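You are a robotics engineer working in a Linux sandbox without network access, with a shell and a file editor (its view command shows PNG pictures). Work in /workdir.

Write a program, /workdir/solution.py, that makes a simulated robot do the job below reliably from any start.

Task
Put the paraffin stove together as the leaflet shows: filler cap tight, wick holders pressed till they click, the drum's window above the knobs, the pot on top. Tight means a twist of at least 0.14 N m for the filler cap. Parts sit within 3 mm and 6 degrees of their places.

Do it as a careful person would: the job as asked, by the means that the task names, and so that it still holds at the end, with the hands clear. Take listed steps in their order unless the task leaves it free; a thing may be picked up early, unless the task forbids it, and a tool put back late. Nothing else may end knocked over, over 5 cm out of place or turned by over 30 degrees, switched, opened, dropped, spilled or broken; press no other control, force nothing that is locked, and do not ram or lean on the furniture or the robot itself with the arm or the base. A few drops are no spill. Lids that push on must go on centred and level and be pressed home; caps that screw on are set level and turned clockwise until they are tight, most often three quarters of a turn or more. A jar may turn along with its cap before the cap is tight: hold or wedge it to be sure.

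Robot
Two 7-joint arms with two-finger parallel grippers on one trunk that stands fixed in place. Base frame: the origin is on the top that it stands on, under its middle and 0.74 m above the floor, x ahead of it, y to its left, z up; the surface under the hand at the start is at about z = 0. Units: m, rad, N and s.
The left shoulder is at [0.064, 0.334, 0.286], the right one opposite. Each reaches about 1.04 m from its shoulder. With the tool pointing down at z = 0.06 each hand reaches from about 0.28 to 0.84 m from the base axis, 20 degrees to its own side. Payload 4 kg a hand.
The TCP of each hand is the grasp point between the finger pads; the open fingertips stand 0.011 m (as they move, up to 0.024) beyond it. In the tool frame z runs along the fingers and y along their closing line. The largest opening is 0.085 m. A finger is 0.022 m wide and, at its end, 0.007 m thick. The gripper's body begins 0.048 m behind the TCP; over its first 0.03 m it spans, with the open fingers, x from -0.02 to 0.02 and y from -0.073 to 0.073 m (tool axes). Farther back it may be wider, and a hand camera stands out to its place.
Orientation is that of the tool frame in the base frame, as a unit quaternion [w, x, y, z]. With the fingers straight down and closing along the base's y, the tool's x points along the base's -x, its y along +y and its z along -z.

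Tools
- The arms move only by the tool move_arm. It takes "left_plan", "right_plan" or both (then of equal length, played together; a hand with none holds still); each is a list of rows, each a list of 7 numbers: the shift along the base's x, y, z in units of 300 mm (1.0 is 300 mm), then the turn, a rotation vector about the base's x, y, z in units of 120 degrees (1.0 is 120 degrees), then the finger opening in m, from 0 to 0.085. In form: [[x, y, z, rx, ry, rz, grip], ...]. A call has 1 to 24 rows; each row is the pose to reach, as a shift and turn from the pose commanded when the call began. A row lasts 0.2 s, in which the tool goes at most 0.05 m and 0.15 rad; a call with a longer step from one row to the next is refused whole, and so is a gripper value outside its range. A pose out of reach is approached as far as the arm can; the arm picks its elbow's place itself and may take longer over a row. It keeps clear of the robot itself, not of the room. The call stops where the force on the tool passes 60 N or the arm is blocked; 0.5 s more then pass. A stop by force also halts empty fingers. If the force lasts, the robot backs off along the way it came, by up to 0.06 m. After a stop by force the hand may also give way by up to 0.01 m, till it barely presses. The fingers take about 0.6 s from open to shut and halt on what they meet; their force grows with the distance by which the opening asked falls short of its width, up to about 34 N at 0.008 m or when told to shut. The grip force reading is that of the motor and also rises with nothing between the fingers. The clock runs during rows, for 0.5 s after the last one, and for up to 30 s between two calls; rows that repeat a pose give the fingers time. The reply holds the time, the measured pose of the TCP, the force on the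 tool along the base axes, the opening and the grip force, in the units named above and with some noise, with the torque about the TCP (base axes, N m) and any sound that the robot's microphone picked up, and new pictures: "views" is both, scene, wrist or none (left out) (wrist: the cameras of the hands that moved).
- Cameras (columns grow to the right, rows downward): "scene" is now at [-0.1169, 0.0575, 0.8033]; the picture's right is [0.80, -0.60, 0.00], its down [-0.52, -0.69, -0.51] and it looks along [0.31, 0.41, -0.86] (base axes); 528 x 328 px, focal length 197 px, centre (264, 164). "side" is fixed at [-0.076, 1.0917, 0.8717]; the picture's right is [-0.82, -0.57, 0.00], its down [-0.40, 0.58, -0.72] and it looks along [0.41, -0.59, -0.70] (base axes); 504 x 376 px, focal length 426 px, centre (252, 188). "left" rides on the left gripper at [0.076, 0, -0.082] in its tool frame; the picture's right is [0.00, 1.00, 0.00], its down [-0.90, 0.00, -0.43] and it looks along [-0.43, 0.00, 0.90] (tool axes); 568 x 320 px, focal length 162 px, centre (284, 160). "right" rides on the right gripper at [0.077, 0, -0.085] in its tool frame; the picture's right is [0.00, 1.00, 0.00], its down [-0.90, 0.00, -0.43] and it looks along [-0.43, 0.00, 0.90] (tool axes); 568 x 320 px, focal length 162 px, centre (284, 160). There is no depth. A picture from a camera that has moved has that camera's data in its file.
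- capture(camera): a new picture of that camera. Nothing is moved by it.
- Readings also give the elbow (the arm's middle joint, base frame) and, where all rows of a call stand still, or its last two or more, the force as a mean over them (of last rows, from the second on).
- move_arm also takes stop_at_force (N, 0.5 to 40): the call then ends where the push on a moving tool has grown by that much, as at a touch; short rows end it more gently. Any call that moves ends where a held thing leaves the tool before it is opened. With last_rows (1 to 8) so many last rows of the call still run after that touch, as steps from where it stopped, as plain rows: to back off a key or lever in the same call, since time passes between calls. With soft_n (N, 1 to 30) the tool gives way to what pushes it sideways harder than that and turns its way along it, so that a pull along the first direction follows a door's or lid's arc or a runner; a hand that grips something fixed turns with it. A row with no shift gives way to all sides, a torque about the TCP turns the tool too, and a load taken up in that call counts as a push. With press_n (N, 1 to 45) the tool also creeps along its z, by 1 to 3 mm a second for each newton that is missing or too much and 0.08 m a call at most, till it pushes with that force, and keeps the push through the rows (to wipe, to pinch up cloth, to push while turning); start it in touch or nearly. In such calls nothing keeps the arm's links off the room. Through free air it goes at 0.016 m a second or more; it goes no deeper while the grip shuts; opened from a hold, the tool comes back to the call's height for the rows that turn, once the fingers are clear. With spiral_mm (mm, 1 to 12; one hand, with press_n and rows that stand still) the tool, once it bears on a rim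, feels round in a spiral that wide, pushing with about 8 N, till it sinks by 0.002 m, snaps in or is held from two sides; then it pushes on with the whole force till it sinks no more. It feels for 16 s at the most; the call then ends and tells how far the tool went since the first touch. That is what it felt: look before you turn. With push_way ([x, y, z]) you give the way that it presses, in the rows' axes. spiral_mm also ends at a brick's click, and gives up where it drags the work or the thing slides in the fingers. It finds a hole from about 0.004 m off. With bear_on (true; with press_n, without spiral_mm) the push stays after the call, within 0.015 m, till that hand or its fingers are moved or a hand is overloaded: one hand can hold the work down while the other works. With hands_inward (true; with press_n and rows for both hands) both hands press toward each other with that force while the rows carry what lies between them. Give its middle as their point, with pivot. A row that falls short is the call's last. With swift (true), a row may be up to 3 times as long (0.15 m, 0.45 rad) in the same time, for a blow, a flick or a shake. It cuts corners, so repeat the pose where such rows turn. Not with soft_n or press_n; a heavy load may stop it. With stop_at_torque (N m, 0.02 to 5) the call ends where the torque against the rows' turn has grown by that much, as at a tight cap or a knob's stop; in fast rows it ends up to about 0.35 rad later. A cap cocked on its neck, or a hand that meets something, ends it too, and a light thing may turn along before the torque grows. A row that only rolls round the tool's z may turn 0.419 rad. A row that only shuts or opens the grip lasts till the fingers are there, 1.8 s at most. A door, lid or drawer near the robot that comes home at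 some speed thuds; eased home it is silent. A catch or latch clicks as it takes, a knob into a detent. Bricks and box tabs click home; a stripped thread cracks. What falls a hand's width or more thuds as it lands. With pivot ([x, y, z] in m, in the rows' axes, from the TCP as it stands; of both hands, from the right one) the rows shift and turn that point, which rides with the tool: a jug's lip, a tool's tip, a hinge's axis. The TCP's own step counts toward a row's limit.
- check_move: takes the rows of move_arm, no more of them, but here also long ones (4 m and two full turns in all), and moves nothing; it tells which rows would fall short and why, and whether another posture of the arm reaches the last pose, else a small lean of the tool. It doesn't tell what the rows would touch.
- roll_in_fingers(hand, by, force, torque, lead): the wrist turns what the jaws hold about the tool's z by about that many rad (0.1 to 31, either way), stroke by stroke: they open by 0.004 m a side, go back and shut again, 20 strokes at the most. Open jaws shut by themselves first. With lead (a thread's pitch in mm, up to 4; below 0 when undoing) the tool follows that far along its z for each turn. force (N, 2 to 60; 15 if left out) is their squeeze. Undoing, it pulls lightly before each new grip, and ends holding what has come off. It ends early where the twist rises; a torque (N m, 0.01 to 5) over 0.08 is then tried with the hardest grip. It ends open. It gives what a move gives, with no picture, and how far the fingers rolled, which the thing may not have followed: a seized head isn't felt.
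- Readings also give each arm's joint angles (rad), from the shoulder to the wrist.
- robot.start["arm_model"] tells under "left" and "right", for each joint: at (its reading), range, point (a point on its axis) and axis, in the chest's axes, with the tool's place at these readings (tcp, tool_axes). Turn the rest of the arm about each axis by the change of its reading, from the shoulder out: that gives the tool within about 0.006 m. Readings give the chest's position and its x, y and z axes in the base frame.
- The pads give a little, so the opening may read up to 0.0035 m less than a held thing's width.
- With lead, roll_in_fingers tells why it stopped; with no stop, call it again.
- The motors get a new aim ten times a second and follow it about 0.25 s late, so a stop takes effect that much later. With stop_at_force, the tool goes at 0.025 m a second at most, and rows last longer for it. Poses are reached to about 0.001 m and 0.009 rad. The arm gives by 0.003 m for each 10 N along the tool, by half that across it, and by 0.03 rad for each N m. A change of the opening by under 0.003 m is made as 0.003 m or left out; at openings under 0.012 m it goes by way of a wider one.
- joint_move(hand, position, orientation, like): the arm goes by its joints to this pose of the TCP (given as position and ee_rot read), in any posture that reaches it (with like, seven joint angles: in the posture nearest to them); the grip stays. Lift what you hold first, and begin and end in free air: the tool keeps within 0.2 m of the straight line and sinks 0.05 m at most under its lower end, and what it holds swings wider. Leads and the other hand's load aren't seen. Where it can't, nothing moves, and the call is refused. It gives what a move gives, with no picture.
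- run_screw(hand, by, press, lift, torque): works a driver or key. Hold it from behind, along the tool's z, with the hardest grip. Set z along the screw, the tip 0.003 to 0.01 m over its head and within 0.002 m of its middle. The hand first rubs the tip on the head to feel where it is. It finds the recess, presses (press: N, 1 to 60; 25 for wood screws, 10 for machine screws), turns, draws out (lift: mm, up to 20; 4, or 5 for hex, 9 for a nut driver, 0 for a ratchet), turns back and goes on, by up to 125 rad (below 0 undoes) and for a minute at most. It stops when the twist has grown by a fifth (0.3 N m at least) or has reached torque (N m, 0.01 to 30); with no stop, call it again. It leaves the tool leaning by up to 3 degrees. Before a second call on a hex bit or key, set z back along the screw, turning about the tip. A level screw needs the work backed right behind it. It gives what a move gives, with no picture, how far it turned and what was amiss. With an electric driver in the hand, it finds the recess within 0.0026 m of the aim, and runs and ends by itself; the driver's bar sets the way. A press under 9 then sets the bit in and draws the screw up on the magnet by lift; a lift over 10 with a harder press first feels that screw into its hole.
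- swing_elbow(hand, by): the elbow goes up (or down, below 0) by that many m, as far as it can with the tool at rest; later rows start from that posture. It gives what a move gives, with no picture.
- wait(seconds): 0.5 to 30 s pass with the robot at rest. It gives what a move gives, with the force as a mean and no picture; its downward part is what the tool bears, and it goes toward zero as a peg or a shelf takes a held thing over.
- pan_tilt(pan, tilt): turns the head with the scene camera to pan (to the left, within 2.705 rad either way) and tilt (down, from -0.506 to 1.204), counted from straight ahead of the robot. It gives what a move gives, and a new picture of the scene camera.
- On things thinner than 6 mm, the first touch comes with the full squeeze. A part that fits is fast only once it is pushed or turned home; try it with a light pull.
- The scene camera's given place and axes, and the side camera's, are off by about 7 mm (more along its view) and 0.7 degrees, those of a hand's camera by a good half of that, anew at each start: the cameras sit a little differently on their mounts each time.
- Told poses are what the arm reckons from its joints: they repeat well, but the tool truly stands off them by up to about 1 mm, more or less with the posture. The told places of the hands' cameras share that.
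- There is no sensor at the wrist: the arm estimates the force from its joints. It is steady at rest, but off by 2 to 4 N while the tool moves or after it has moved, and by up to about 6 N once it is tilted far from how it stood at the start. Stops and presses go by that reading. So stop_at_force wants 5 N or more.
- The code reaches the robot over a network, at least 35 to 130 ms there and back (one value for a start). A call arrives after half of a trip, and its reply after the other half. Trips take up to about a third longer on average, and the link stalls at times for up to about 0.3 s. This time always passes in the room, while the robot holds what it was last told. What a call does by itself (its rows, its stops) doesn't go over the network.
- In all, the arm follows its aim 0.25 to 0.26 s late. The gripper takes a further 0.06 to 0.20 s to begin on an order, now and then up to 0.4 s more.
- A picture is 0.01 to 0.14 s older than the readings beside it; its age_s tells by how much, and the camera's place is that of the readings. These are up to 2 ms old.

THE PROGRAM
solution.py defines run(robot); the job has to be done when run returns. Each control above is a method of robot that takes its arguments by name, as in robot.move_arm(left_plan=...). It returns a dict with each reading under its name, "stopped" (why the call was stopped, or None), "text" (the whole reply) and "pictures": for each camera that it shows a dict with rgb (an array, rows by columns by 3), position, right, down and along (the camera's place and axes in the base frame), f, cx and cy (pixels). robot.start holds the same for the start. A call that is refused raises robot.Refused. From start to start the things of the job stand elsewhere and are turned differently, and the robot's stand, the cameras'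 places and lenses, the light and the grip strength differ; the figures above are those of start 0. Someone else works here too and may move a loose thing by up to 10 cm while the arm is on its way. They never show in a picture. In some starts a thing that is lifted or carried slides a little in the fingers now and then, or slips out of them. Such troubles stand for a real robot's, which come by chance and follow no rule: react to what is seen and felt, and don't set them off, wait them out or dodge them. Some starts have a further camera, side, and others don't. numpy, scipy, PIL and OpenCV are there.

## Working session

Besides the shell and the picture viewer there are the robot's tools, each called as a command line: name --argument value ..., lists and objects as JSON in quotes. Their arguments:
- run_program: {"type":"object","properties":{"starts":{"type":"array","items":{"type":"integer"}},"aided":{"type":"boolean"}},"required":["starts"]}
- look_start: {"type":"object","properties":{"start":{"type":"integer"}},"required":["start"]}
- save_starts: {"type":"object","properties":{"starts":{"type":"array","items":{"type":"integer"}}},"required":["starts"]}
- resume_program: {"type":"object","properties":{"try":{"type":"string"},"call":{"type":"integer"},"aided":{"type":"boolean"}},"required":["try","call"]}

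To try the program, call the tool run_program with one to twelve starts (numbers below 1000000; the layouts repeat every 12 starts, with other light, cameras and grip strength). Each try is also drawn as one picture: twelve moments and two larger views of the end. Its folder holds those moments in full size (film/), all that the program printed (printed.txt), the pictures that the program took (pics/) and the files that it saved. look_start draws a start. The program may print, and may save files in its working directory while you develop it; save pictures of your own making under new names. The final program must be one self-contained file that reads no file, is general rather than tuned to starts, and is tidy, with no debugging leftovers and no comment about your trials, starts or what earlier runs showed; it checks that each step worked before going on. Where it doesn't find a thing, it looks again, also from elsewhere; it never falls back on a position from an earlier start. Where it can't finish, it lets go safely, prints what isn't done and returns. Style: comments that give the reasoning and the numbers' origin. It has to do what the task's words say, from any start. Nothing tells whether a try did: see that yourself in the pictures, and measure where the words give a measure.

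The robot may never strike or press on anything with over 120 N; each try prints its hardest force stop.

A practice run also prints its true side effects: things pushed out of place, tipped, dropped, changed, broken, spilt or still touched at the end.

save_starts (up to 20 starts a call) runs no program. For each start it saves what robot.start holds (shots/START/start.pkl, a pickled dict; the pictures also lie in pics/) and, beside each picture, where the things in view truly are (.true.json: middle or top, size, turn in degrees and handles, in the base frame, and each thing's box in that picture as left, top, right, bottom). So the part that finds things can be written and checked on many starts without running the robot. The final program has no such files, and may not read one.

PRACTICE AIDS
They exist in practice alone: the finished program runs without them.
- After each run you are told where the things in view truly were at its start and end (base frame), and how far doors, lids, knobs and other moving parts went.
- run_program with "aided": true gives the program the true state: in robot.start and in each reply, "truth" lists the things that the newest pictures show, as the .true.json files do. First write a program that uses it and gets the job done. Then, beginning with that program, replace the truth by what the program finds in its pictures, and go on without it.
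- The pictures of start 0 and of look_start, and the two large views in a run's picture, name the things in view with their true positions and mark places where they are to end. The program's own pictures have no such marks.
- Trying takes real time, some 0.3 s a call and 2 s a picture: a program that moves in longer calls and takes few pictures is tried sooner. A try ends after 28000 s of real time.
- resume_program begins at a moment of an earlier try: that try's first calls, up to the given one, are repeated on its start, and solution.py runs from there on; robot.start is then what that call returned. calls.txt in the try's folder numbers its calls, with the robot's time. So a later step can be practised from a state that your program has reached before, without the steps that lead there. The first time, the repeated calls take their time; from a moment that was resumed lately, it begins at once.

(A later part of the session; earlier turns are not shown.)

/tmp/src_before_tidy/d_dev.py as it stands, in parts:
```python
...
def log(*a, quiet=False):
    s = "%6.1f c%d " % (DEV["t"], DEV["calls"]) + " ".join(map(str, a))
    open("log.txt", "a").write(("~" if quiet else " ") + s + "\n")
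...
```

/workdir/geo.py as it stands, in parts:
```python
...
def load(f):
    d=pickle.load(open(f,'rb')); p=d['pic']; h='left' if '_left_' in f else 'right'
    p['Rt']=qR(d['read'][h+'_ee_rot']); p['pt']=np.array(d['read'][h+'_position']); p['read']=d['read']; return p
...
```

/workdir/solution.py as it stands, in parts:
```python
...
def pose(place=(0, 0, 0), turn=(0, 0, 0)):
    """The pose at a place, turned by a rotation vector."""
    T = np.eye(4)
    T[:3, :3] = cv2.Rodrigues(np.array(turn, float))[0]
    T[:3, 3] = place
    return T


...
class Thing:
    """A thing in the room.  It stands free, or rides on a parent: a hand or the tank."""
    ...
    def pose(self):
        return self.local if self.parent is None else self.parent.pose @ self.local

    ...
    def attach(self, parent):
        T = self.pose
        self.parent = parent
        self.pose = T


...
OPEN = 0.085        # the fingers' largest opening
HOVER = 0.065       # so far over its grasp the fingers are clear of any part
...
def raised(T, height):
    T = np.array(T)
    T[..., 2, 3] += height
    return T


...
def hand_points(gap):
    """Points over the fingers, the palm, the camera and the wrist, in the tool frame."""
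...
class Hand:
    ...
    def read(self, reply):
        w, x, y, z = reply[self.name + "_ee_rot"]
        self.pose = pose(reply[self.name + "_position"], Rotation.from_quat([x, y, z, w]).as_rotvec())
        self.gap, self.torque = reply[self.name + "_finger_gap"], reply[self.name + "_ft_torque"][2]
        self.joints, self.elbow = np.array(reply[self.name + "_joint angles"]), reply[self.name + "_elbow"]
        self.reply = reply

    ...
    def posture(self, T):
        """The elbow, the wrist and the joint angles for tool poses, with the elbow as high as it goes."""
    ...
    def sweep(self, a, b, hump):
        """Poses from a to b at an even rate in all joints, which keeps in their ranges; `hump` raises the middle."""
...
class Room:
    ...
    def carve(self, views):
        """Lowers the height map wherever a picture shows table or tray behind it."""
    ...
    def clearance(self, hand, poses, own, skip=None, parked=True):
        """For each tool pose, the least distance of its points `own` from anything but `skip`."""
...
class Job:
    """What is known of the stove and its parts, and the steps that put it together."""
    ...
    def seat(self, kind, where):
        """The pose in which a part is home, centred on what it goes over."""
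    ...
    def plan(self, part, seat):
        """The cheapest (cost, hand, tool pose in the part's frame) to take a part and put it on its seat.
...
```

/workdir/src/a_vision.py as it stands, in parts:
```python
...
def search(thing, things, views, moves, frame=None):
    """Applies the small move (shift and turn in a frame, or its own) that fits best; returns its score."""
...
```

run_program --starts '[41,42,43,44,45,46,47,48,49,50,51,52]' --aided true

```text
start 41: the program ran to its end; ended at 591 s after 348 calls; force stops 0; side effects: none; picture: runs/023_start41/film.png
truly, at the start (base frame, m): stove tank middle [0.31, 0.429, 0.039], turned -92.0 degrees; flame cap middle [0.302, 0.175, 0.034], turned -93.0 degrees; flame cap middle [0.297, 0.105, 0.034], turned -93.0 degrees; flame cap middle [0.293, 0.035, 0.034], turned -93.0 degrees; stove drum middle [0.409, 0.788, 0.061], turned -36.0 degrees; pot grate middle [0.278, 0.676, 0.017], turned -86.0 degrees; stone dizi pot middle [0.395, 0.057, 0.06], turned -93.0 degrees; wick holder middle [0.227, 0.179, 0.024], turned -93.0 degrees; wick holder middle [0.223, 0.109, 0.024], turned -93.0 degrees; wick holder middle [0.218, 0.04, 0.024], turned -93.0 degrees; filler cap middle [0.25, -0.02, 0.017], turned -93.0 degrees; right stove tray middle [0.351, 0.079, 0.007], turned -93.0 degrees; stove leaflet middle [0.659, 0.352, 0.133], turned -88.0 degrees; yellow t-shirt middle [0.201, -0.209, 0.033], its own corners (two of the hem, then the upper outer ends) [[0.137, -0.204, 0.001], [0.175, -0.214, 0.001], [0.226, -0.302, 0.001], [0.151, -0.13, 0.001]], the middle of its top edge [0.298, -0.225, 0.002], 22% lying open; left stove tray middle [0.364, 0.733, 0.007], turned -86.0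 degrees
truly, at the end (base frame, m): stove tank middle [0.31, 0.428, 0.039], turned -92.0 degrees; flame cap middle [0.355, 0.46, 0.083], turned -35.0 degrees; flame cap middle [0.302, 0.493, 0.083], turned -15.0 degrees; flame cap middle [0.3, 0.429, 0.083], turned -15.0 degrees; stove drum middle [0.319, 0.461, 0.105], turned -91.0 degrees; pot grate middle [0.319, 0.461, 0.162], turned -91.0 degrees; stone dizi pot middle [0.319, 0.46, 0.227], turned -25.0 degrees; wick holder middle [0.356, 0.46, 0.068], turned -55.0 degrees; wick holder middle [0.299, 0.43, 0.068], turned -14.0 degrees; wick holder middle [0.301, 0.494, 0.068], turned 25.0 degrees; filler cap middle [0.315, 0.335, 0.073], turned 145.0 degrees; left stove tray middle [0.364, 0.733, 0.007], turned -86.0 degrees; folded red t-shirt middle [0.151, -0.59, 0.01], turned -91.0 degrees
The stove is together.

start 42: the program ran to its end; ended at 548 s after 323 calls; force stops 0; side effects: none; picture: runs/023_start42/film.png
truly, at the start (base frame, m): stove tank middle [0.301, 0.457, 0.039], turned -80.0 degrees; flame cap middle [0.307, 0.218, 0.034], turned -87.0 degrees; flame cap middle [0.311, 0.148, 0.034], turned -87.0 degrees; flame cap middle [0.314, 0.078, 0.034], turned -87.0 degrees; stove drum middle [0.453, 0.824, 0.061], turned -43.0 degrees; pot grate middle [0.311, 0.727, 0.017], turned -93.0 degrees; stone dizi pot middle [0.413, 0.111, 0.06], turned -87.0 degrees; wick holder middle [0.232, 0.214, 0.024], turned -87.0 degrees; wick holder middle [0.236, 0.144, 0.024], turned -87.0 degrees; wick holder middle [0.239, 0.075, 0.024], turned -87.0 degrees; filler cap middle [0.277, 0.019, 0.017], turned -87.0 degrees; right stove tray middle [0.367, 0.128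, 0.007], turned -87.0 degrees; stove leaflet middle [0.666, 0.396, 0.133], turned -91.0 degrees; left stove tray middle [0.403, 0.774, 0.007], turned -93.0 degrees; yellow t-shirt middle [0.201, -0.159, 0.033], its own corners (two of the hem, then the upper outer ends) [[0.137, -0.154, 0.001], [0.175, -0.164, 0.001], [0.226, -0.252, 0.001], [0.151, -0.08, 0.001]], the middle of its top edge [0.298, -0.175, 0.002], 22% lying open
truly, at the end (base frame, m): stove tank middle [0.301, 0.457, 0.039], turned -80.0 degrees; flame cap middle [0.291, 0.456, 0.083], turned -37.0 degrees; flame cap middle [0.339, 0.498, 0.083], turned -17.0 degrees; flame cap middle [0.279, 0.519, 0.083], turned 3.0 degrees; stove drum middle [0.304, 0.491, 0.105], turned -81.0 degrees; pot grate middle [0.304, 0.491, 0.162], turned -140.0 degrees; stone dizi pot middle [0.302, 0.492, 0.227], turned -27.0 degrees; wick holder middle [0.29, 0.456, 0.068], turned -38.0 degrees; wick holder middle [0.339, 0.497, 0.068], turned -51.0 degrees; wick holder middle [0.279, 0.519, 0.068], turned 22.0 degrees; filler cap middle [0.326, 0.367, 0.073], turned 153.0 degrees; left stove tray middle [0.403, 0.774, 0.007], turned -93.0 degrees; folded red t-shirt middle [0.151, -0.54, 0.01], turned -91.0 degrees
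The stove is together.

start 43: the program ran to its end; ended at 629 s after 358 calls; force stops 0; side effects: none; picture: runs/023_start43/film.png
truly, at the start (base frame, m): stove tank middle [0.242, 0.008, 0.039], turned -63.0 degrees; flame cap middle [0.269, -0.23, 0.034], turned -94.0 degrees; flame cap middle [0.264, -0.3, 0.034], turned -94.0 degrees; flame cap middle [0.259, -0.369, 0.034], turned -94.0 degrees; stove drum middle [0.351, 0.409, 0.061], turned -36.0 degrees; pot grate middle [0.221, 0.295, 0.017], turned -86.0 degrees; stone dizi pot middle [0.361, -0.349, 0.06], turned -94.0 degrees; wick holder middle [0.194, -0.225, 0.024], turned -94.0 degrees; wick holder middle [0.189, -0.294, 0.024], turned -94.0 degrees; wick holder middle [0.184, -0.364, 0.024], turned -94.0 degrees; filler cap middle [0.215, -0.424, 0.017], turned -94.0 degrees; stove leaflet middle [0.624, -0.072, 0.133], turned -90.0 degrees; right stove tray middle [0.317, -0.327, 0.007], turned -94.0 degrees; yellow t-shirt middle [0.151, -0.609, 0.033], its own corners (two of the hem, then the upper outer ends) [[0.087, -0.604, 0.001], [0.125, -0.614, 0.001], [0.176, -0.702, 0.001], [0.101, -0.53, 0.001]], the middle of its top edge [0.248, -0.625, 0.002], 22% lying open
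truly, at the end (base frame, m): stove tank middle [0.243, 0.008, 0.039], turned -63.0 degrees; flame cap middle [0.267, 0.058, 0.083], turned -78.0 degrees; flame cap middle [0.203, 0.06, 0.083], turned -88.0 degrees; flame cap middle [0.232, 0.005, 0.083], turned -97.0 degrees; stove drum middle [0.234, 0.041, 0.105], turned -64.0 degrees; pot grate middle [0.235, 0.041, 0.162], turned -123.0 degrees; stone dizi pot middle [0.235, 0.041, 0.227], turned -27.0 degrees; wick holder middle [0.267, 0.058, 0.068], turned -96.0 degrees; wick holder middle [0.203, 0.061, 0.068], turned -95.0 degrees; wick holder middle [0.233, 0.004, 0.068], turned 143.0 degrees; filler cap middle [0.292, -0.071, 0.073], turned 174.0 degrees; yellow t-shirt middle [0.151, -0.609, 0.033], its own corners (two of the hem, then the upper outer ends) [[0.087, -0.604, 0.001], [0.125, -0.614, 0.001], [0.176, -0.702, 0.001], [0.101, -0.53, 0.001]], the middle of its top edge [0.248, -0.625, 0.002], 22% lying open
Trying again: the left hand did not get where it was sent (it fell short).
The stove is together.

start 44: the program ran to its end; ended at 552 s after 322 calls; force stops 0; side effects: none; picture: runs/023_start44/film.png
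truly, at the start (base frame, m): stove tank middle [0.359, 0.449, 0.039], turned -83.0 degrees; flame cap middle [0.309, 0.223, 0.034], turned -96.0 degrees; flame cap middle [0.302, 0.153, 0.034], turned -96.0 degrees; flame cap middle [0.295, 0.084, 0.034], turned -96.0 degrees; stove drum middle [0.404, 0.867, 0.061], turned -28.0 degrees; pot grate middle [0.291, 0.737, 0.017], turned -78.0 degrees; stone dizi pot middle [0.397, 0.102, 0.06], turned -96.0 degrees; wick holder middle [0.234, 0.23, 0.024], turned -96.0 degrees; wick holder middle [0.227, 0.161, 0.024], turned -96.0 degrees; wick holder middle [0.221, 0.091, 0.024], turned -96.0 degrees; filler cap middle [0.25, 0.031, 0.017], turned -96.0 degrees; right stove tray middle [0.354, 0.125, 0.007], turned -96.0 degrees; stove leaflet middle [0.674, 0.355, 0.133], turned -89.0 degrees; yellow t-shirt middle [0.201, -0.159, 0.033], its own corners (two of the hem, then the upper outer ends) [[0.137, -0.154, 0.001], [0.175, -0.164, 0.001], [0.226, -0.252, 0.001], [0.151, -0.08, 0.001]], the middle of its top edge [0.298, -0.175, 0.002], 22% lying open
truly, at the end (base frame, m): stove tank middle [0.359, 0.449, 0.039], turned -82.0 degrees; flame cap middle [0.348, 0.448, 0.083], turned -48.0 degrees; flame cap middle [0.34, 0.512, 0.083], turned -28.0 degrees; flame cap middle [0.399, 0.487, 0.083], turned -29.0 degrees; stove drum middle [0.363, 0.483, 0.105], turned -83.0 degrees; pot grate middle [0.363, 0.483, 0.162], turned -83.0 degrees; stone dizi pot middle [0.363, 0.483, 0.227], turned -39.0 degrees; wick holder middle [0.348, 0.448, 0.068], turned -8.0 degrees; wick holder middle [0.399, 0.487, 0.068], turned -49.0 degrees; wick holder middle [0.34, 0.512, 0.068], turned 13.0 degrees; filler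 cap middle [0.379, 0.357, 0.073], turned 151.0 degrees; left stove tray middle [0.368, 0.806, 0.007], turned -78.0 degrees; folded red t-shirt middle [0.151, -0.54, 0.01], turned -91.0 degrees
The stove is together.

start 45: the program ran to its end; ended at 591 s after 330 calls; force stops 0; side effects: none; picture: runs/023_start45/film.png
truly, at the start (base frame, m): stove tank middle [0.341, 0.458, 0.039], turned -86.0 degrees; flame cap middle [0.31, 0.228, 0.034], turned -93.0 degrees; flame cap middle [0.306, 0.158, 0.034], turned -93.0 degrees; flame cap middle [0.302, 0.089, 0.034], turned -93.0 degrees; stove drum middle [0.407, 0.821, 0.061], turned -41.0 degrees; pot grate middle [0.267, 0.72, 0.017], turned -91.0 degrees; stone dizi pot middle [0.404, 0.111, 0.06], turned -93.0 degrees; wick holder middle [0.235, 0.232, 0.024], turned -93.0 degrees; wick holder middle [0.231, 0.162, 0.024], turned -93.0 degrees; wick holder middle [0.227, 0.093, 0.024], turned -93.0 degrees; filler cap middle [0.259, 0.033, 0.017], turned -93.0 degrees; right stove tray middle [0.36, 0.132, 0.007], turned -93.0 degrees; yellow t-shirt middle [0.202, -0.159, 0.033], its own corners (two of the hem, then the upper outer ends) [[0.137, -0.154, 0.001], [0.175, -0.163, 0.001], [0.226, -0.252, 0.001], [0.152, -0.08, 0.001]], the middle of its top edge [0.298, -0.175, 0.002], 22% lying open; stove leaflet middle [0.675, 0.413, 0.133], turned -93.0 degrees
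truly, at the end (base frame, m): stove tank middle [0.341, 0.458, 0.039], turned -86.0 degrees; flame cap middle [0.331, 0.458, 0.083], turned -49.0 degrees; flame cap middle [0.325, 0.523, 0.083], turned -19.0 degrees; flame cap middle [0.383, 0.494, 0.083], turned -18.0 degrees; stove drum middle [0.346, 0.492, 0.105], turned -85.0 degrees; pot grate middle [0.346, 0.492, 0.162], turned -145.0 degrees; stone dizi pot middle [0.346, 0.492, 0.227], turned -28.0 degrees; wick holder middle [0.33, 0.458, 0.068], turned -45.0 degrees; wick holder middle [0.383, 0.494, 0.068], turned -49.0 degrees; wick holder middle [0.326, 0.522, 0.068], turned 15.0 degrees; filler cap middle [0.356, 0.366, 0.073], turned 151.0 degrees; left stove tray middle [0.358, 0.77, 0.007], turned -91.0 degrees; folded red t-shirt middle [0.151, -0.54, 0.01], turned -91.0 degrees
The stove is together.

start 46: the program ran to its end; ended at 639 s after 363 calls; force stops 0; side effects: none; picture: runs/023_start46/film.png
truly, at the start (base frame, m): stove tank middle [0.241, 0.466, 0.039], turned -94.0 degrees; flame cap middle [0.254, 0.218, 0.034], turned -89.0 degrees; flame cap middle [0.255, 0.149, 0.034], turned -89.0 degrees; flame cap middle [0.256, 0.079, 0.034], turned -89.0 degrees; stove drum middle [0.357, 0.849, 0.061], turned -47.0 degrees; pot grate middle [0.208, 0.762, 0.017], turned -97.0 degrees; stone dizi pot middle [0.356, 0.108, 0.06], turned -89.0 degrees; wick holder middle [0.179, 0.217, 0.024], turned -89.0 degrees; wick holder middle [0.18, 0.148, 0.024], turned -89.0 degrees; wick holder middle [0.181, 0.078, 0.024], turned -89.0 degrees; filler cap middle [0.217, 0.021, 0.017], turned -89.0 degrees; right stove tray middle [0.31, 0.126, 0.007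], turned -89.0 degrees; stove leaflet middle [0.632, 0.4, 0.133], turned -92.0 degrees; yellow t-shirt middle [0.151, -0.159, 0.033], its own corners (two of the hem, then the upper outer ends) [[0.087, -0.154, 0.001], [0.125, -0.164, 0.001], [0.176, -0.252, 0.001], [0.101, -0.08, 0.001]], the middle of its top edge [0.248, -0.175, 0.002], 22% lying open
truly, at the end (base frame, m): stove tank middle [0.241, 0.466, 0.039], turned -94.0 degrees; flame cap middle [0.23, 0.467, 0.083], turned -24.0 degrees; flame cap middle [0.235, 0.531, 0.083], turned 6.0 degrees; flame cap middle [0.288, 0.496, 0.083], turned -3.0 degrees; stove drum middle [0.251, 0.498, 0.105], turned -94.0 degrees; pot grate middle [0.251, 0.498, 0.162], turned -154.0 degrees; stone dizi pot middle [0.25, 0.497, 0.227], turned -14.0 degrees; wick holder middle [0.23, 0.467, 0.068], turned -14.0 degrees; wick holder middle [0.235, 0.531, 0.068], turned 27.0 degrees; wick holder middle [0.288, 0.495, 0.068], turned 29.0 degrees; filler cap middle [0.242, 0.372, 0.073], turned 166.0 degrees; left stove tray middle [0.304, 0.802, 0.007], turned -97.0 degrees; folded red t-shirt middle [0.101, -0.54, 0.01], turned -91.0 degrees
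The stove is together.

start 47: the program ran to its end; ended at 676 s after 362 calls; force stops 0; side effects: none; picture: runs/023_start47/film.png
truly, at the start (base frame, m): stove tank middle [0.261, 0.121, 0.039], turned -82.0 degrees; flame cap middle [0.264, -0.136, 0.034], turned -96.0 degrees; flame cap middle [0.257, -0.205, 0.034], turned -96.0 degrees; flame cap middle [0.25, -0.274, 0.034], turned -96.0 degrees; stove drum middle [0.412, 0.484, 0.061], turned -46.0 degrees; pot grate middle [0.265, 0.395, 0.017], turned -96.0 degrees; stone dizi pot middle [0.352, -0.256, 0.06], turned -96.0 degrees; wick holder middle [0.189, -0.128, 0.024], turned -96.0 degrees; wick holder middle [0.182, -0.198, 0.024], turned -96.0 degrees; wick holder middle [0.175, -0.267, 0.024], turned -96.0 degrees; filler cap middle [0.205, -0.328, 0.017], turned -96.0 degrees; stove leaflet middle [0.614, 0.05, 0.133], turned -90.0 degrees; right stove tray middle [0.309, -0.233, 0.007], turned -96.0 degrees; left stove tray middle [0.359, 0.437, 0.007], turned -96.0 degrees
truly, at the end (base frame, m): stove tank middle [0.261, 0.121, 0.039], turned -82.0 degrees; flame cap middle [0.3, 0.159, 0.083], turned -68.0 degrees; flame cap middle [0.242, 0.183, 0.083], turned -68.0 degrees; flame cap middle [0.25, 0.12, 0.083], turned -77.0 degrees; stove drum middle [0.264, 0.154, 0.105], turned -81.0 degrees; pot grate middle [0.264, 0.153, 0.162], turned -141.0 degrees; stone dizi pot middle [0.264, 0.154, 0.227], turned -77.0 degrees; wick holder middle [0.241, 0.184, 0.068], turned 3.0 degrees; wick holder middle [0.3, 0.16, 0.068], turned -48.0 degrees; wick holder middle [0.25, 0.12, 0.068], turned 178.0 degrees; filler cap middle [0.281, 0.03, 0.073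], turned 103.0 degrees; yellow t-shirt middle [0.151, -0.509, 0.033], its own corners (two of the hem, then the upper outer ends) [[0.087, -0.504, 0.001], [0.125, -0.514, 0.001], [0.176, -0.602, 0.001], [0.101, -0.43, 0.001]], the middle of its top edge [0.248, -0.525, 0.002], 22% lying open; folded red t-shirt middle [0.101, -0.89, 0.01], turned -91.0 degrees
Trying again: there is no free way for the left hand.
The stove is together.

start 48: the program ran to its end; ended at 570 s after 326 calls; force stops 0; side effects: none; picture: runs/023_start48/film.png
truly, at the start (base frame, m): stove tank middle [0.342, 0.464, 0.039], turned -102.0 degrees; flame cap middle [0.311, 0.225, 0.034], turned -93.0 degrees; flame cap middle [0.307, 0.156, 0.034], turned -93.0 degrees; flame cap middle [0.303, 0.086, 0.034], turned -93.0 degrees; stove drum middle [0.426, 0.844, 0.061], turned -38.0 degrees; pot grate middle [0.291, 0.737, 0.017], turned -88.0 degrees; stone dizi pot middle [0.405, 0.108, 0.06], turned -93.0 degrees; wick holder middle [0.236, 0.229, 0.024], turned -93.0 degrees; wick holder middle [0.232, 0.16, 0.024], turned -93.0 degrees; wick holder middle [0.229, 0.09, 0.024], turned -93.0 degrees; filler cap middle [0.26, 0.031, 0.017], turned -93.0 degrees; right stove tray middle [0.361, 0.129, 0.007], turned -93.0 degrees; stove leaflet middle [0.662, 0.355, 0.133], turned -89.0 degrees; yellow t-shirt middle [0.201, -0.159, 0.033], its own corners (two of the hem, then the upper outer ends) [[0.137, -0.154, 0.001], [0.175, -0.164, 0.001], [0.226, -0.252, 0.001], [0.151, -0.08, 0.001]], the middle of its top edge [0.298, -0.175, 0.002], 22% lying open
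truly, at the end (base frame, m): stove tank middle [0.342, 0.464, 0.039], turned -102.0 degrees; flame cap middle [0.331, 0.467, 0.083], turned -46.0 degrees; flame cap middle [0.345, 0.529, 0.083], turned -26.0 degrees; flame cap middle [0.393, 0.486, 0.083], turned -26.0 degrees; stove drum middle [0.357, 0.496, 0.105], turned -102.0 degrees; pot grate middle [0.357, 0.496, 0.162], turned -102.0 degrees; stone dizi pot middle [0.356, 0.495, 0.227], turned -35.0 degrees; wick holder middle [0.331, 0.467, 0.068], turned -57.0 degrees; wick holder middle [0.392, 0.486, 0.068], turned -65.0 degrees; wick holder middle [0.345, 0.53, 0.068], turned -15.0 degrees; filler cap middle [0.329, 0.371, 0.073], turned 156.0 degrees; left stove tray middle [0.38, 0.79, 0.007], turned -88.0 degrees; folded red t-shirt middle [0.151, -0.54, 0.01], turned -91.0 degrees
The stove is together.

start 49: the program ran to its end; ended at 568 s after 320 calls; force stops 0; side effects: none; picture: runs/023_start49/film.png
truly, at the start (base frame, m): stove tank middle [0.307, 0.464, 0.039], turned -95.0 degrees; flame cap middle [0.301, 0.219, 0.034], turned -89.0 degrees; flame cap middle [0.302, 0.149, 0.034], turned -89.0 degrees; flame cap middle [0.303, 0.079, 0.034], turned -89.0 degrees; stove drum middle [0.392, 0.842, 0.061], turned -33.0 degrees; pot grate middle [0.268, 0.723, 0.017], turned -83.0 degrees; stone dizi pot middle [0.403, 0.108, 0.06], turned -89.0 degrees; wick holder middle [0.226, 0.218, 0.024], turned -89.0 degrees; wick holder middle [0.227, 0.148, 0.024], turned -89.0 degrees; wick holder middle [0.228, 0.078, 0.024], turned -89.0 degrees; filler cap middle [0.264, 0.021, 0.017], turned -89.0 degrees; right stove tray middle [0.358, 0.126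, 0.007], turned -89.0 degrees; left stove tray middle [0.351, 0.785, 0.007], turned -83.0 degrees; stove leaflet middle [0.66, 0.4, 0.133], turned -91.0 degrees; yellow t-shirt middle [0.201, -0.159, 0.033], its own corners (two of the hem, then the upper outer ends) [[0.137, -0.154, 0.001], [0.175, -0.164, 0.001], [0.226, -0.252, 0.001], [0.151, -0.08, 0.001]], the middle of its top edge [0.298, -0.175, 0.002], 22% lying open
truly, at the end (base frame, m): stove tank middle [0.307, 0.464, 0.039], turned -95.0 degrees; flame cap middle [0.296, 0.465, 0.083], turned -33.0 degrees; flame cap middle [0.301, 0.53, 0.083], turned -14.0 degrees; flame cap middle [0.354, 0.494, 0.083], turned -14.0 degrees; stove drum middle [0.317, 0.498, 0.105], turned -94.0 degrees; pot grate middle [0.317, 0.498, 0.162], turned -94.0 degrees; stone dizi pot middle [0.317, 0.497, 0.227], turned -24.0 degrees; wick holder middle [0.296, 0.466, 0.068], turned -53.0 degrees; wick holder middle [0.354, 0.493, 0.068], turned -53.0 degrees; wick holder middle [0.301, 0.529, 0.068], turned -3.0 degrees; filler cap middle [0.307, 0.37, 0.073], turned 156.0 degrees; left stove tray middle [0.351, 0.785, 0.007], turned -83.0 degrees; folded red t-shirt middle [0.151, -0.54, 0.01], turned -91.0 degrees
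The stove is together.

start 50: the program ran to its end; ended at 680 s after 379 calls; force stops 0; side effects: none; picture: runs/023_start50/film.png
truly, at the start (base frame, m): stove tank middle [0.266, 0.004, 0.039], turned -106.0 degrees; flame cap middle [0.273, -0.226, 0.034], turned -92.0 degrees; flame cap middle [0.27, -0.295, 0.034], turned -92.0 degrees; flame cap middle [0.268, -0.365, 0.034], turned -92.0 degrees; stove drum middle [0.378, 0.405, 0.061], turned -44.0 degrees; pot grate middle [0.232, 0.313, 0.017], turned -94.0 degrees; stone dizi pot middle [0.369, -0.341, 0.06], turned -92.0 degrees; wick holder middle [0.198, -0.223, 0.024], turned -92.0 degrees; wick holder middle [0.195, -0.293, 0.024], turned -92.0 degrees; wick holder middle [0.193, -0.362, 0.024], turned -92.0 degrees; filler cap middle [0.226, -0.421, 0.017], turned -92.0 degrees; stove leaflet middle [0.629, -0.036, 0.133], turned -90.0 degrees; right stove tray middle [0.325, -0.321, 0.007], turned -92.0 degrees
truly, at the end (base frame, m): stove tank middle [0.213, 0.068, 0.039], turned -105.0 degrees; flame cap middle [0.221, 0.133, 0.083], turned -78.0 degrees; flame cap middle [0.265, 0.089, 0.083], turned -73.0 degrees; flame cap middle [0.204, 0.072, 0.083], turned -138.0 degrees; stove drum middle [0.229, 0.099, 0.105], turned -106.0 degrees; pot grate middle [0.23, 0.099, 0.162], turned -105.0 degrees; stone dizi pot middle [0.229, 0.099, 0.227], turned -27.0 degrees; wick holder middle [0.265, 0.088, 0.068], turned -125.0 degrees; wick holder middle [0.22, 0.134, 0.068], turned -112.0 degrees; wick holder middle [0.203, 0.072, 0.068], turned 106.0 degrees; filler cap middle [0.195, -0.024, 0.073], turned -158.0 degrees; yellow t-shirt middle [0.151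, -0.609, 0.033], its own corners (two of the hem, then the upper outer ends) [[0.087, -0.604, 0.001], [0.125, -0.614, 0.001], [0.176, -0.702, 0.001], [0.101, -0.53, 0.001]], the middle of its top edge [0.248, -0.625, 0.002], 22% lying open
Trying again: there is no free way for the left hand.
The stove is together.

start 51: the program ran to its end; ended at 561 s after 321 calls; force stops 0; side effects: none; picture: runs/023_start51/film.png
truly, at the start (base frame, m): stove tank middle [0.351, 0.467, 0.039], turned -80.0 degrees; flame cap middle [0.318, 0.224, 0.034], turned -94.0 degrees; flame cap middle [0.314, 0.154, 0.034], turned -94.0 degrees; flame cap middle [0.309, 0.085, 0.034], turned -94.0 degrees; stove drum middle [0.427, 0.841, 0.061], turned -45.0 degrees; pot grate middle [0.28, 0.751, 0.017], turned -95.0 degrees; stone dizi pot middle [0.411, 0.106, 0.06], turned -94.0 degrees; wick holder middle [0.243, 0.229, 0.024], turned -94.0 degrees; wick holder middle [0.239, 0.159, 0.024], turned -94.0 degrees; wick holder middle [0.234, 0.089, 0.024], turned -94.0 degrees; filler cap middle [0.266, 0.03, 0.017], turned -94.0 degrees; right stove tray middle [0.367, 0.128, 0.007], turned -94.0 degrees; stove leaflet middle [0.679, 0.406, 0.133], turned -92.0 degrees; yellow t-shirt middle [0.201, -0.159, 0.033], its own corners (two of the hem, then the upper outer ends) [[0.137, -0.154, 0.001], [0.175, -0.164, 0.001], [0.226, -0.252, 0.001], [0.151, -0.08, 0.001]], the middle of its top edge [0.298, -0.175, 0.002], 22% lying open; left stove tray middle [0.374, 0.794, 0.007], turned -95.0 degrees
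truly, at the end (base frame, m): stove tank middle [0.351, 0.467, 0.039], turned -79.0 degrees; flame cap middle [0.33, 0.53, 0.083], turned -33.0 degrees; flame cap middle [0.34, 0.466, 0.083], turned -37.0 degrees; flame cap middle [0.389, 0.509, 0.083], turned -23.0 degrees; stove drum middle [0.352, 0.501, 0.105], turned -79.0 degrees; pot grate middle [0.353, 0.501, 0.162], turned -139.0 degrees; stone dizi pot middle [0.351, 0.5, 0.227], turned -26.0 degrees; wick holder middle [0.34, 0.466, 0.068], turned -180.0 degrees; wick holder middle [0.389, 0.508, 0.068], turned -44.0 degrees; wick holder middle [0.329, 0.529, 0.068], turned 7.0 degrees; filler cap middle [0.376, 0.377, 0.073], turned 157.0 degrees; left stove tray middle [0.374, 0.794, 0.007], turned -95.0 degrees; folded red t-shirt middle [0.151, -0.54, 0.01], turned -91.0 degrees
The stove is together.

start 52: the program ran to its end; ended at 621 s after 346 calls; force stops 0; side effects: none; picture: runs/023_start52/film.png
truly, at the start (base frame, m): stove tank middle [0.51, 0.004, 0.039], turned 169.0 degrees; flame cap middle [0.294, 0.035, 0.034], turned -179.0 degrees; flame cap middle [0.224, 0.034, 0.034], turned -179.0 degrees; flame cap middle [0.155, 0.032, 0.034], turned -179.0 degrees; stove drum middle [0.884, -0.12, 0.061], turned -143.0 degrees; pot grate middle [0.814, 0.038, 0.017], turned 167.0 degrees; stone dizi pot middle [0.185, -0.067, 0.06], turned -179.0 degrees; wick holder middle [0.293, 0.11, 0.024], turned -179.0 degrees; wick holder middle [0.223, 0.108, 0.024], turned -179.0 degrees; wick holder middle [0.153, 0.107, 0.024], turned -179.0 degrees; filler cap middle [0.096, 0.071, 0.017], turned -179.0 degrees; stove leaflet middle [0.41, -0.328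, 0.133], turned -180.0 degrees; right stove tray middle [0.202, -0.022, 0.007], turned -179.0 degrees
truly, at the end (base frame, m): stove tank middle [0.51, 0.004, 0.039], turned 169.0 degrees; flame cap middle [0.535, -0.046, 0.083], turned 152.0 degrees; flame cap middle [0.577, 0.002, 0.083], turned 151.0 degrees; flame cap middle [0.513, 0.014, 0.083], turned 141.0 degrees; stove drum middle [0.541, -0.008, 0.105], turned 170.0 degrees; pot grate middle [0.542, -0.008, 0.162], turned 170.0 degrees; stone dizi pot middle [0.54, -0.008, 0.227], turned 142.0 degrees; wick holder middle [0.534, -0.046, 0.068], turned 156.0 degrees; wick holder middle [0.513, 0.015, 0.068], turned 175.0 degrees; wick holder middle [0.576, 0.003, 0.068], turned 139.0 degrees; filler cap middle [0.417, 0.014, 0.073], turned -29.0 degrees
The stove is together.
```

```bash
cd /workdir; for s in 43 47 50; do echo "--- $s"; grep -B7 -A4 "TROUBLE" runs/023_start$s/log.txt | sed -E 's/ +/ /g; s/\[ /[/g' | cut -c1-190; done; echo; grep -h "turn " runs/023_start*/log.txt | grep -v inspect | grep -v '^~' | awk '{print $5,$6,$7,$8}' | tr '\n' ';'
```

```text
--- 43
~ 312.5 c158 route left 0.0 (0, 0, 0.053, 0.1, 5)
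~ 314.2 c159 move l [0.297 0.082 0.249] err [-0.2 -0.1 0.3] F [-1.0, 1.4, -0.3] gap 0.0851 q [0.2 0.2 -0.5 1.9 -0.1 1.1 1.6] dq 0.47 
~ 314.2 c160 calibrate 5 0.41 [-0.0023 -0.0027 -0.0006 0.0031 0.0002 0.0042 0.2345 0.041 -1.0998]
 314.2 c160 mount [0.0782 -0.002 -0.0847] 0.78
 314.2 c160 route left 5.7 (0.15, 0, 0.01, 0.1, 18)
 319.4 c161 move l [0.189 -0.293 0.15 ] err [1.1 0.7 46.4] F [0.0, -0.3, 0.5] gap 0.0552 q [1.4 0.8 -0.1 1.2 0.1 1. -0.4] dq 0.05 
~ 319.4 c162 pic o/026_trouble
 319.4 c162 TROUBLE the left hand did not get where it was sent (it fell short) T[-0.3 -1.2 0. ]
~ 319.4 c162 look [0.35 -0.31 0. ] 0.3 0.1
 319.4 c162 route left 12.2 (0, 0, 0.0, 0.0, 8)
~ 322.1 c163 move l [0.362 -0.228 0.202] err [-0.3 0.3 -0.5] F [-0.5, -0.6, 0.6] gap 0.0851 q [0.9 0.8 -0.3 1.1 0.1 1.2 0.6] dq 0.30 
~ 323.5 c164 swing [0.9 0.8 -0.3 1.1 0.1 1.2 0.6] [1. 0.8 0. 1.1 -0.1 1.2 0.8] [1. 0.8 -0. 1.1 -0.1 1.2 0.8]
--- 47
~ 598.4 c313 plan grate left 8.2 lean 10 twist [0.1 0.3]
~ 598.4 c313 plan grate right 10.6 lean -20 twist [0.3 0.9]
~ 598.4 c313 plan grate left 8.2 lean 10 twist [0.1 0.3]
~ 598.4 c313 plan grate right 10.6 lean -20 twist [0.3 0.9]
 598.4 c313 plan grate left 8.2 lean 10
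 598.4 c313 route left 60.9 (0.15, 0, 0.002, 0.0, 35)
~ 598.4 c314 pic o/075_trouble
 598.4 c314 TROUBLE there is no free way for the left hand T[-0.4 -0.3 0. ] yaw 0.2
~ 598.4 c314 look [0.41 0.45 0. ] 0.3 0.1
 598.4 c314 route left 8.4 (0, 0, 0.005, 0.0, 27)
~ 606.8 c315 move l [0.299 0.318 0.19 ] err [0.4 -0.4 0.5] F [-2.5, -0.5, -1.3] gap 0.0852 q [0.2 0. 0.1 2.3 0.1 0.9 0.8] dq 0.10 
~ 609.2 c316 move l [0.332 0.46 0.212] err [0.1 0.7 0.1] F [-1.3, -0.3, -1.0] gap 0.0852 q [-0.2 0. 0.4 2.2 -0.2 0.8 0.9] dq 0.42 
--- 50
~ 586.6 c324 plan grate left 9.9 lean 20 twist [-0.1 0.1]
~ 586.6 c324 plan grate right 6.2 lean 0 twist [0.2 0.1]
~ 586.6 c324 plan grate left 9.9 lean 20 twist [-0.1 0.1]
~ 586.6 c324 plan grate right 6.2 lean 0 twist [0.2 0.1]
 586.6 c324 plan grate right 6.2 lean 0
 586.6 c324 route left 82.0 (0.36, 0, -0.018, 0.1, 45)
~ 586.6 c325 pic o/080_trouble
 586.6 c325 TROUBLE there is no free way for the left hand T[0.8 -0.1 0. ] yaw -0.7
~ 586.6 c325 look [0.38 0.38 0. ] 0.3 0.1
~ 586.6 c325 route left 3.1 (0, 0, 0.015, 0.0, 28)
~ 595.0 c326 move l [0.27 0.301 0.184] err [0.1 0.7 -0. ] F [0.2, 1.3, 0.5] gap 0.0848 q [0.3 -0. 0. 2.3 0.1 0.9 0.9] dq 0.03 
~ 597.6 c327 move l [0.299 0.41 0.203] err [-0. -0.3 0.1] F [0.0, 0.8, 0.8] gap 0.0848 q [-0.1 -0.1 0.4 2.3 -0.1 0.8 0.9] dq 0.41 

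90 True 0.3 0.02;350 False 0.15 0.15;618 True 0.09 -0.04;763 True 0.04 -0.04;922 False 0.56 0.43;904 True -0.13 -0.16;923 False 0.32 0.34;902 True -0.3 -0.23;921 False 0.57 0.39;902 True -0.22 -0.2;921 False 0.33 0.34;885 True -0.07 -0.09;904 False 0.69 0.67;90 False 0.05 0.14;587 True 0.1 0.02;903 True -0.04 -0.16;923 False 0.47 0.37;915 True -0.22 -0.17;954 False 0.25 0.31;881 True -0.1 -0.18;900 False 0.33 0.26;919 True -0.16 -0.18;938 False 0.4 0.35;839 False 0.02 0.14;908 True -0.24 -0.18;966 False 0.0 0.1;986 False 0.23 0.21;894 True -0.22 -0.23;913 False 0.39 0.46;902 True -0.36 -0.12;922 False 0.22 0.37;
```

```bash
cd /workdir && grep -A3 "== c161" runs/023_start43/replies.txt | cut -c1-400; grep -A14 "== c161" runs/023_start43/replies.txt | grep -i "short\|near\|robot" | cut -c1-300; cat > t_route.py <<'E'
import pickle,json,glob,time,os,sys
os.makedirs('/tmp/w',exist_ok=True)
exec(open('/workdir/solution.py').read())
class R_: 
    Refused=KeyError
os.chdir('/tmp/w')
def state(layout,pkl,name):
    r=R_();r.start=pickle.load(open(f'/workdir/shots/{layout}/start.pkl','rb'));j=Job(r)
    d=pickle.load(open(pkl,'rb'))
    for kind,P,par,_ in d['things']:
        j.things.append(Thing(kind,P))
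        if kind=='tank': j.tank=j.things[-1]
    for t,(kind,P,par,_) in zip(j.things,d['things']):
        if par=='tank': t.attach(j.tank); j.done.append(t)
    for h in j.hands:
        h.pose=d['base'] if h.name==name else h.parking
        h.joints=h.posture(h.pose)[2]
    j.hand=next(h for h in j.hands if h.name==name)
    j.room.heights[:]=0;j.room.heights[0,0]=.1;j.room.carve([])
    return j
if __name__=="__main__":
  for layout,pkl in ((11,'/workdir/runs/023_start47/o/075_trouble.pkl'),(2,'/workdir/runs/023_start50/o/080_trouble.pkl')):
    j=state(layout,pkl,'left'); h=j.hand
    print(np.round(h.pose[:3,3],3),np.round(h.pose[:3,2],2),np.round(h.joints,1), j.room.clearance(h,h.pose[None],hand_points(OPEN)))
    g=next(t for t in j.things if t.kind=='grate'); c,hh,gr=j.plan(g,j.seat('grate',np.zeros(3)))
    goal=raised(g.pose@gr,HOVER) if hh is h else h.parking
    for cruise in (0.2,0.36):
        a,b=(raised(T,max(cruise-T[2,3],0)) for T in (h.pose,goal))
        P=h.sweep(a,b,0); print(np.round(1000*j.room.clearance(h,P,hand_points(OPEN),parked=False)).astype(int)); print(np.round(P[::4,:3,3],2).tolist())
E
python3 t_route.py
```

```text
== c161 move_arm {}
time: 319.4
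left_position: [0.1889, -0.2929, 0.1502]
left_ee_rot: [0.041, 0.86, -0.503, 0.074]
left hand out of reach, approached as far as the arm can: row 15 (row 15: the arm would meet the robot's body; short by 0.008 m and 0.0 rad)
[0.177 0.145 0.217] [ 0.63  0.12 -0.77] [ 1.9  0.1 -0.   2.4  0.7  1.1  0.6] [0.02483392]
[ 22  15  13   2   5  22  36  44  36  31  30  34  42  52  57  57  57  56  56  56  57  58  61 113 116 121 125 128 131 133 133]
[[0.18, 0.15, 0.22], [0.21, 0.19, 0.21], [0.22, 0.23, 0.2], [0.23, 0.26, 0.2], [0.24, 0.29, 0.19], [0.25, 0.32, 0.19], [0.26, 0.35, 0.19], [0.27, 0.38, 0.2]]
[ 22  15  13   2   5  22  36  45  60  79  99  99 100 102 104 106 108 111 114 118 122 127 132 137 143 149 155 156 156 156 156]
[[0.18, 0.15, 0.36], [0.21, 0.18, 0.35], [0.23, 0.22, 0.35], [0.24, 0.25, 0.35], [0.25, 0.28, 0.35], [0.25, 0.31, 0.35], [0.26, 0.35, 0.35], [0.27, 0.38, 0.36]]
[0.154 0.081 0.216] [ 0.63 -0.11 -0.77] [ 2.   0.1 -0.   2.4  0.8  1.   0.7] [0.02172081]
[ 19  13   2 -11 -17 -28  -3   6  23  48  55  59  65 153 171 182 190 208 215 223 231 240 248 255 260 265 270 275 281 287 294 300 307 315 321 321 321 321 321]
[[0.16, 0.08, 0.22], [0.21, 0.1, 0.22], [0.27, 0.12, 0.23], [0.33, 0.17, 0.24], [0.37, 0.23, 0.26], [0.41, 0.3, 0.27], [0.43, 0.39, 0.29], [0.42, 0.49, 0.3], [0.39, 0.6, 0.33], [0.31, 0.7, 0.35]]
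[ 20  14   4  -6 -10 -18   5  20  36  59  85 113 142 163 184 198 211 218 224 231 239 247 255 263 272 280 288 296 305 314 321 321 321 321 321 321 321 321 321]
[[0.16, 0.08, 0.36], [0.21, 0.1, 0.36], [0.27, 0.13, 0.36], [0.32, 0.17, 0.35], [0.37, 0.23, 0.35], [0.4, 0.3, 0.35], [0.42, 0.39, 0.35], [0.42, 0.49, 0.35], [0.38, 0.6, 0.36], [0.31, 0.7, 0.36]]
```

```bash
cd /workdir && for s in 50 47 ; do echo "--- $s"; grep -E " turn [0-9-]+ [0-9]+ |filler|TROUBLE" runs/023_start$s/log.txt | grep -v "plan\|pic\|found\|track" | sed -E 's/ +/ /g; s/\[ /[/g' | cut -c1-130; done
```

```text
--- 50
~ 131.2 c61 down filler cap left -0.7 off [-0.9 -0.4]
~ 133.7 c64 inspect filler cap [0.8 -0.6] turn 0.0 0.67 T[-0.8 -1.1 -0.5]
~ 159.2 c77 turn 120 120 False -0.03 -0.06 yaw -98.0 z 0.066 T[1.5 -0.3 -0. ] yaw -0.6
~ 172.6 c83 turn 120 239 False -0.03 -0.03 yaw 143.0 z 0.066 T[1.4 -0.4 -0. ] yaw -0.5
~ 187.2 c89 turn 120 359 False 0.01 -0.07 yaw 23.0 z 0.065 T[1.5 -0.1 -0. ] yaw -0.6
~ 200.5 c95 turn 120 479 False 0.02 0.06 yaw -97.0 z 0.064 T[1.4 -0.5 -0. ] yaw -0.5
~ 213.6 c101 turn 120 599 False -0.03 0.04 yaw 143.0 z 0.064 T[1.4 -0.6 -0. ] yaw -0.7
~ 229.2 c107 turn 120 719 False 0.08 0.06 yaw 23.0 z 0.063 T[1.3 -0.4 -0. ] yaw -0.5
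 241.9 c113 turn 120 839 False 0.02 0.14 yaw -97.0 z 0.062 T[1.6 -0. -0. ] yaw -0.6
 253.0 c119 turn 69 908 True -0.24 -0.18 yaw -157.0 z 0.062 T[1.6 -0.3 -0. ] yaw -0.7
~ 259.9 c125 turn 20 927 False 0.1 0.08 yaw -158.0 z 0.062 T[1.1 -0.3 -0. ] yaw -0.5
~ 268.3 c132 turn 20 947 False 0.02 0.04 yaw -158.0 z 0.062 T[1.5 -0.3 -0. ] yaw -0.6
 275.6 c138 turn 19 966 False 0.0 0.1 yaw -158.0 z 0.062 T[1.5 -0.4 -0. ] yaw -0.7
 282.5 c144 turn 20 986 False 0.23 0.21 yaw -158.0 z 0.062 T[1.3 -0.6 -0. ] yaw -0.5
 586.6 c325 TROUBLE there is no free way for the left hand T[0.8 -0.1 0. ] yaw -0.7
--- 47
~ 131.8 c57 down filler cap left 0.1 off [-1.4 -0.4]
~ 134.4 c60 inspect filler cap [0.2 -1.7] turn 0.0 0.72 T[-0.4 -0.5 -0.5]
~ 159.3 c74 turn 120 120 False 0.0 -0.06 yaw 165.0 z 0.066 T[0.7 -0. 0. ] yaw 0.3
~ 175.1 c81 turn 120 240 False 0.02 -0.01 yaw 45.0 z 0.066 T[0.8 0.1 0. ] yaw 0.4
~ 189.2 c87 turn 120 360 False -0.06 -0.01 yaw -76.0 z 0.065 T[0.7 -0. 0. ] yaw 0.5
~ 203.5 c93 turn 120 480 False -0.03 -0.04 yaw 166.0 z 0.064 T[0.5 -0. 0. ] yaw 0.5
~ 217.8 c100 turn 120 600 False -0.11 0.0 yaw 46.0 z 0.064 T[0.6 -0. 0. ] yaw 0.5
~ 231.3 c106 turn 120 720 False 0.07 -0.03 yaw -74.0 z 0.063 T[0.6 -0. 0. ] yaw 0.5
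~ 247.5 c113 turn 120 840 False 0.08 0.06 yaw 167.0 z 0.062 T[0.6 0. 0. ] yaw 0.5
 258.5 c119 turn 75 915 True -0.22 -0.17 yaw 105.0 z 0.062 T[0.7 -0. 0. ] yaw 0.5
~ 265.8 c125 turn 19 935 False 0.25 0.09 yaw 103.0 z 0.062 T[0.4 0.1 0. ] yaw 0.6
 273.3 c131 turn 20 954 False 0.25 0.31 yaw 103.0 z 0.062 T[0.6 0.1 0. ] yaw 0.5
 598.4 c314 TROUBLE there is no free way for the left hand T[-0.4 -0.3 0. ] yaw 0.2
```

```bash
cd /workdir && cat > t_turn.py <<'E'
import glob,re,numpy as np
for d in sorted(glob.glob('runs/02[0-9]_start*')):
    try: L=[l for l in open(d+'/log.txt') if re.search(r' turn -?\d+ \d+ ',l)]
    except: continue
    R=[re.search(r'turn (-?\d+) (\d+) (\w+) (\S+) (\S+) yaw (\S+) z',l) for l in L]
    R=[r.groups() for r in R if r]
    if not R: continue
    y=[float(r[5]) for r in R]; tot=int(R[0][1]); out=[]
    for k in range(1,len(R)):
        tot+=(y[k-1]-y[k]+30)%360-30
        if tot>870: out.append('%d:%s%s'%(tot,R[k][4],'s' if R[k][2]=='True' else ''))
    g=re.findall(r'finger_force: (\S+)',open(d+'/replies.txt').read())
    print(d[5:],'F',max(map(float,g)),' '.join(out))
E
python3 t_turn.py
```

```text
020_start11 F 30.5 899:-0.16s 900:0.3
020_start12 F 25.7 887:-0.2s 900:0.34
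020_start15 F 42.4 899:-0.16s 901:0.7
020_start16 F 35.5 899:-0.17s 899:0.34
020_start4 F 35.6 891:-0.28s 900:0.11 900:0.4
021_start13 F 42.5 897:-0.22s 900:0.63
021_start14 F 36.4 900:-0.21s 900:0.61
021_start17 F 40.7 896:-0.08s 900:0.33
021_start18 F 40.3 898:-0.27s 900:0.27
021_start20 F 43.3 899:-0.22s 900:0.33
021_start21 F 32.5 900:-0.16s 900:0.22
021_start28 F 29.5 899:-0.09s 899:0.36
021_start7 F 40.5 899:-0.19s 900:0.46
022_start19 F 41.5 883:-0.14s 900:0.21
022_start22 F 30.9 883:0.1 900:0.49
022_start23 F 39.1 898:-0.18s 900:0.37
022_start26 F 36.5 899:-0.16s 900:0.44
022_start34 F 41.3 899:0.18 899:0.36
022_start35 F 32.5 886:0.15 899:0.45
022_start38 F 43.3 894:-0.17s 899:0.47
022_start40 F 32.5 877:0.15 898:-0.16s 899:0.28
023_start41 F 26.5 895:0.01 900:0.43
023_start42 F 35.9 898:-0.16s 900:0.34
023_start43 F 44.4 897:-0.23s 900:0.39
023_start44 F 33.4 899:-0.2s 900:0.34
023_start45 F 41.3 884:-0.09s 900:0.67
023_start46 F 37.6 875:0.07 899:-0.16s 900:0.37
023_start47 F 31.5 900:-0.17s 902:0.09 902:0.31
023_start48 F 23.5 879:-0.18s 898:0.26
023_start49 F 26.5 898:-0.18s 902:0.35
023_start50 F 29.7 899:-0.18s 900:0.08 900:0.04 900:0.1 900:0.21
023_start51 F 32.4 893:-0.23s 899:0.46
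023_start52 F 32.6 900:-0.12s 901:0.37
```

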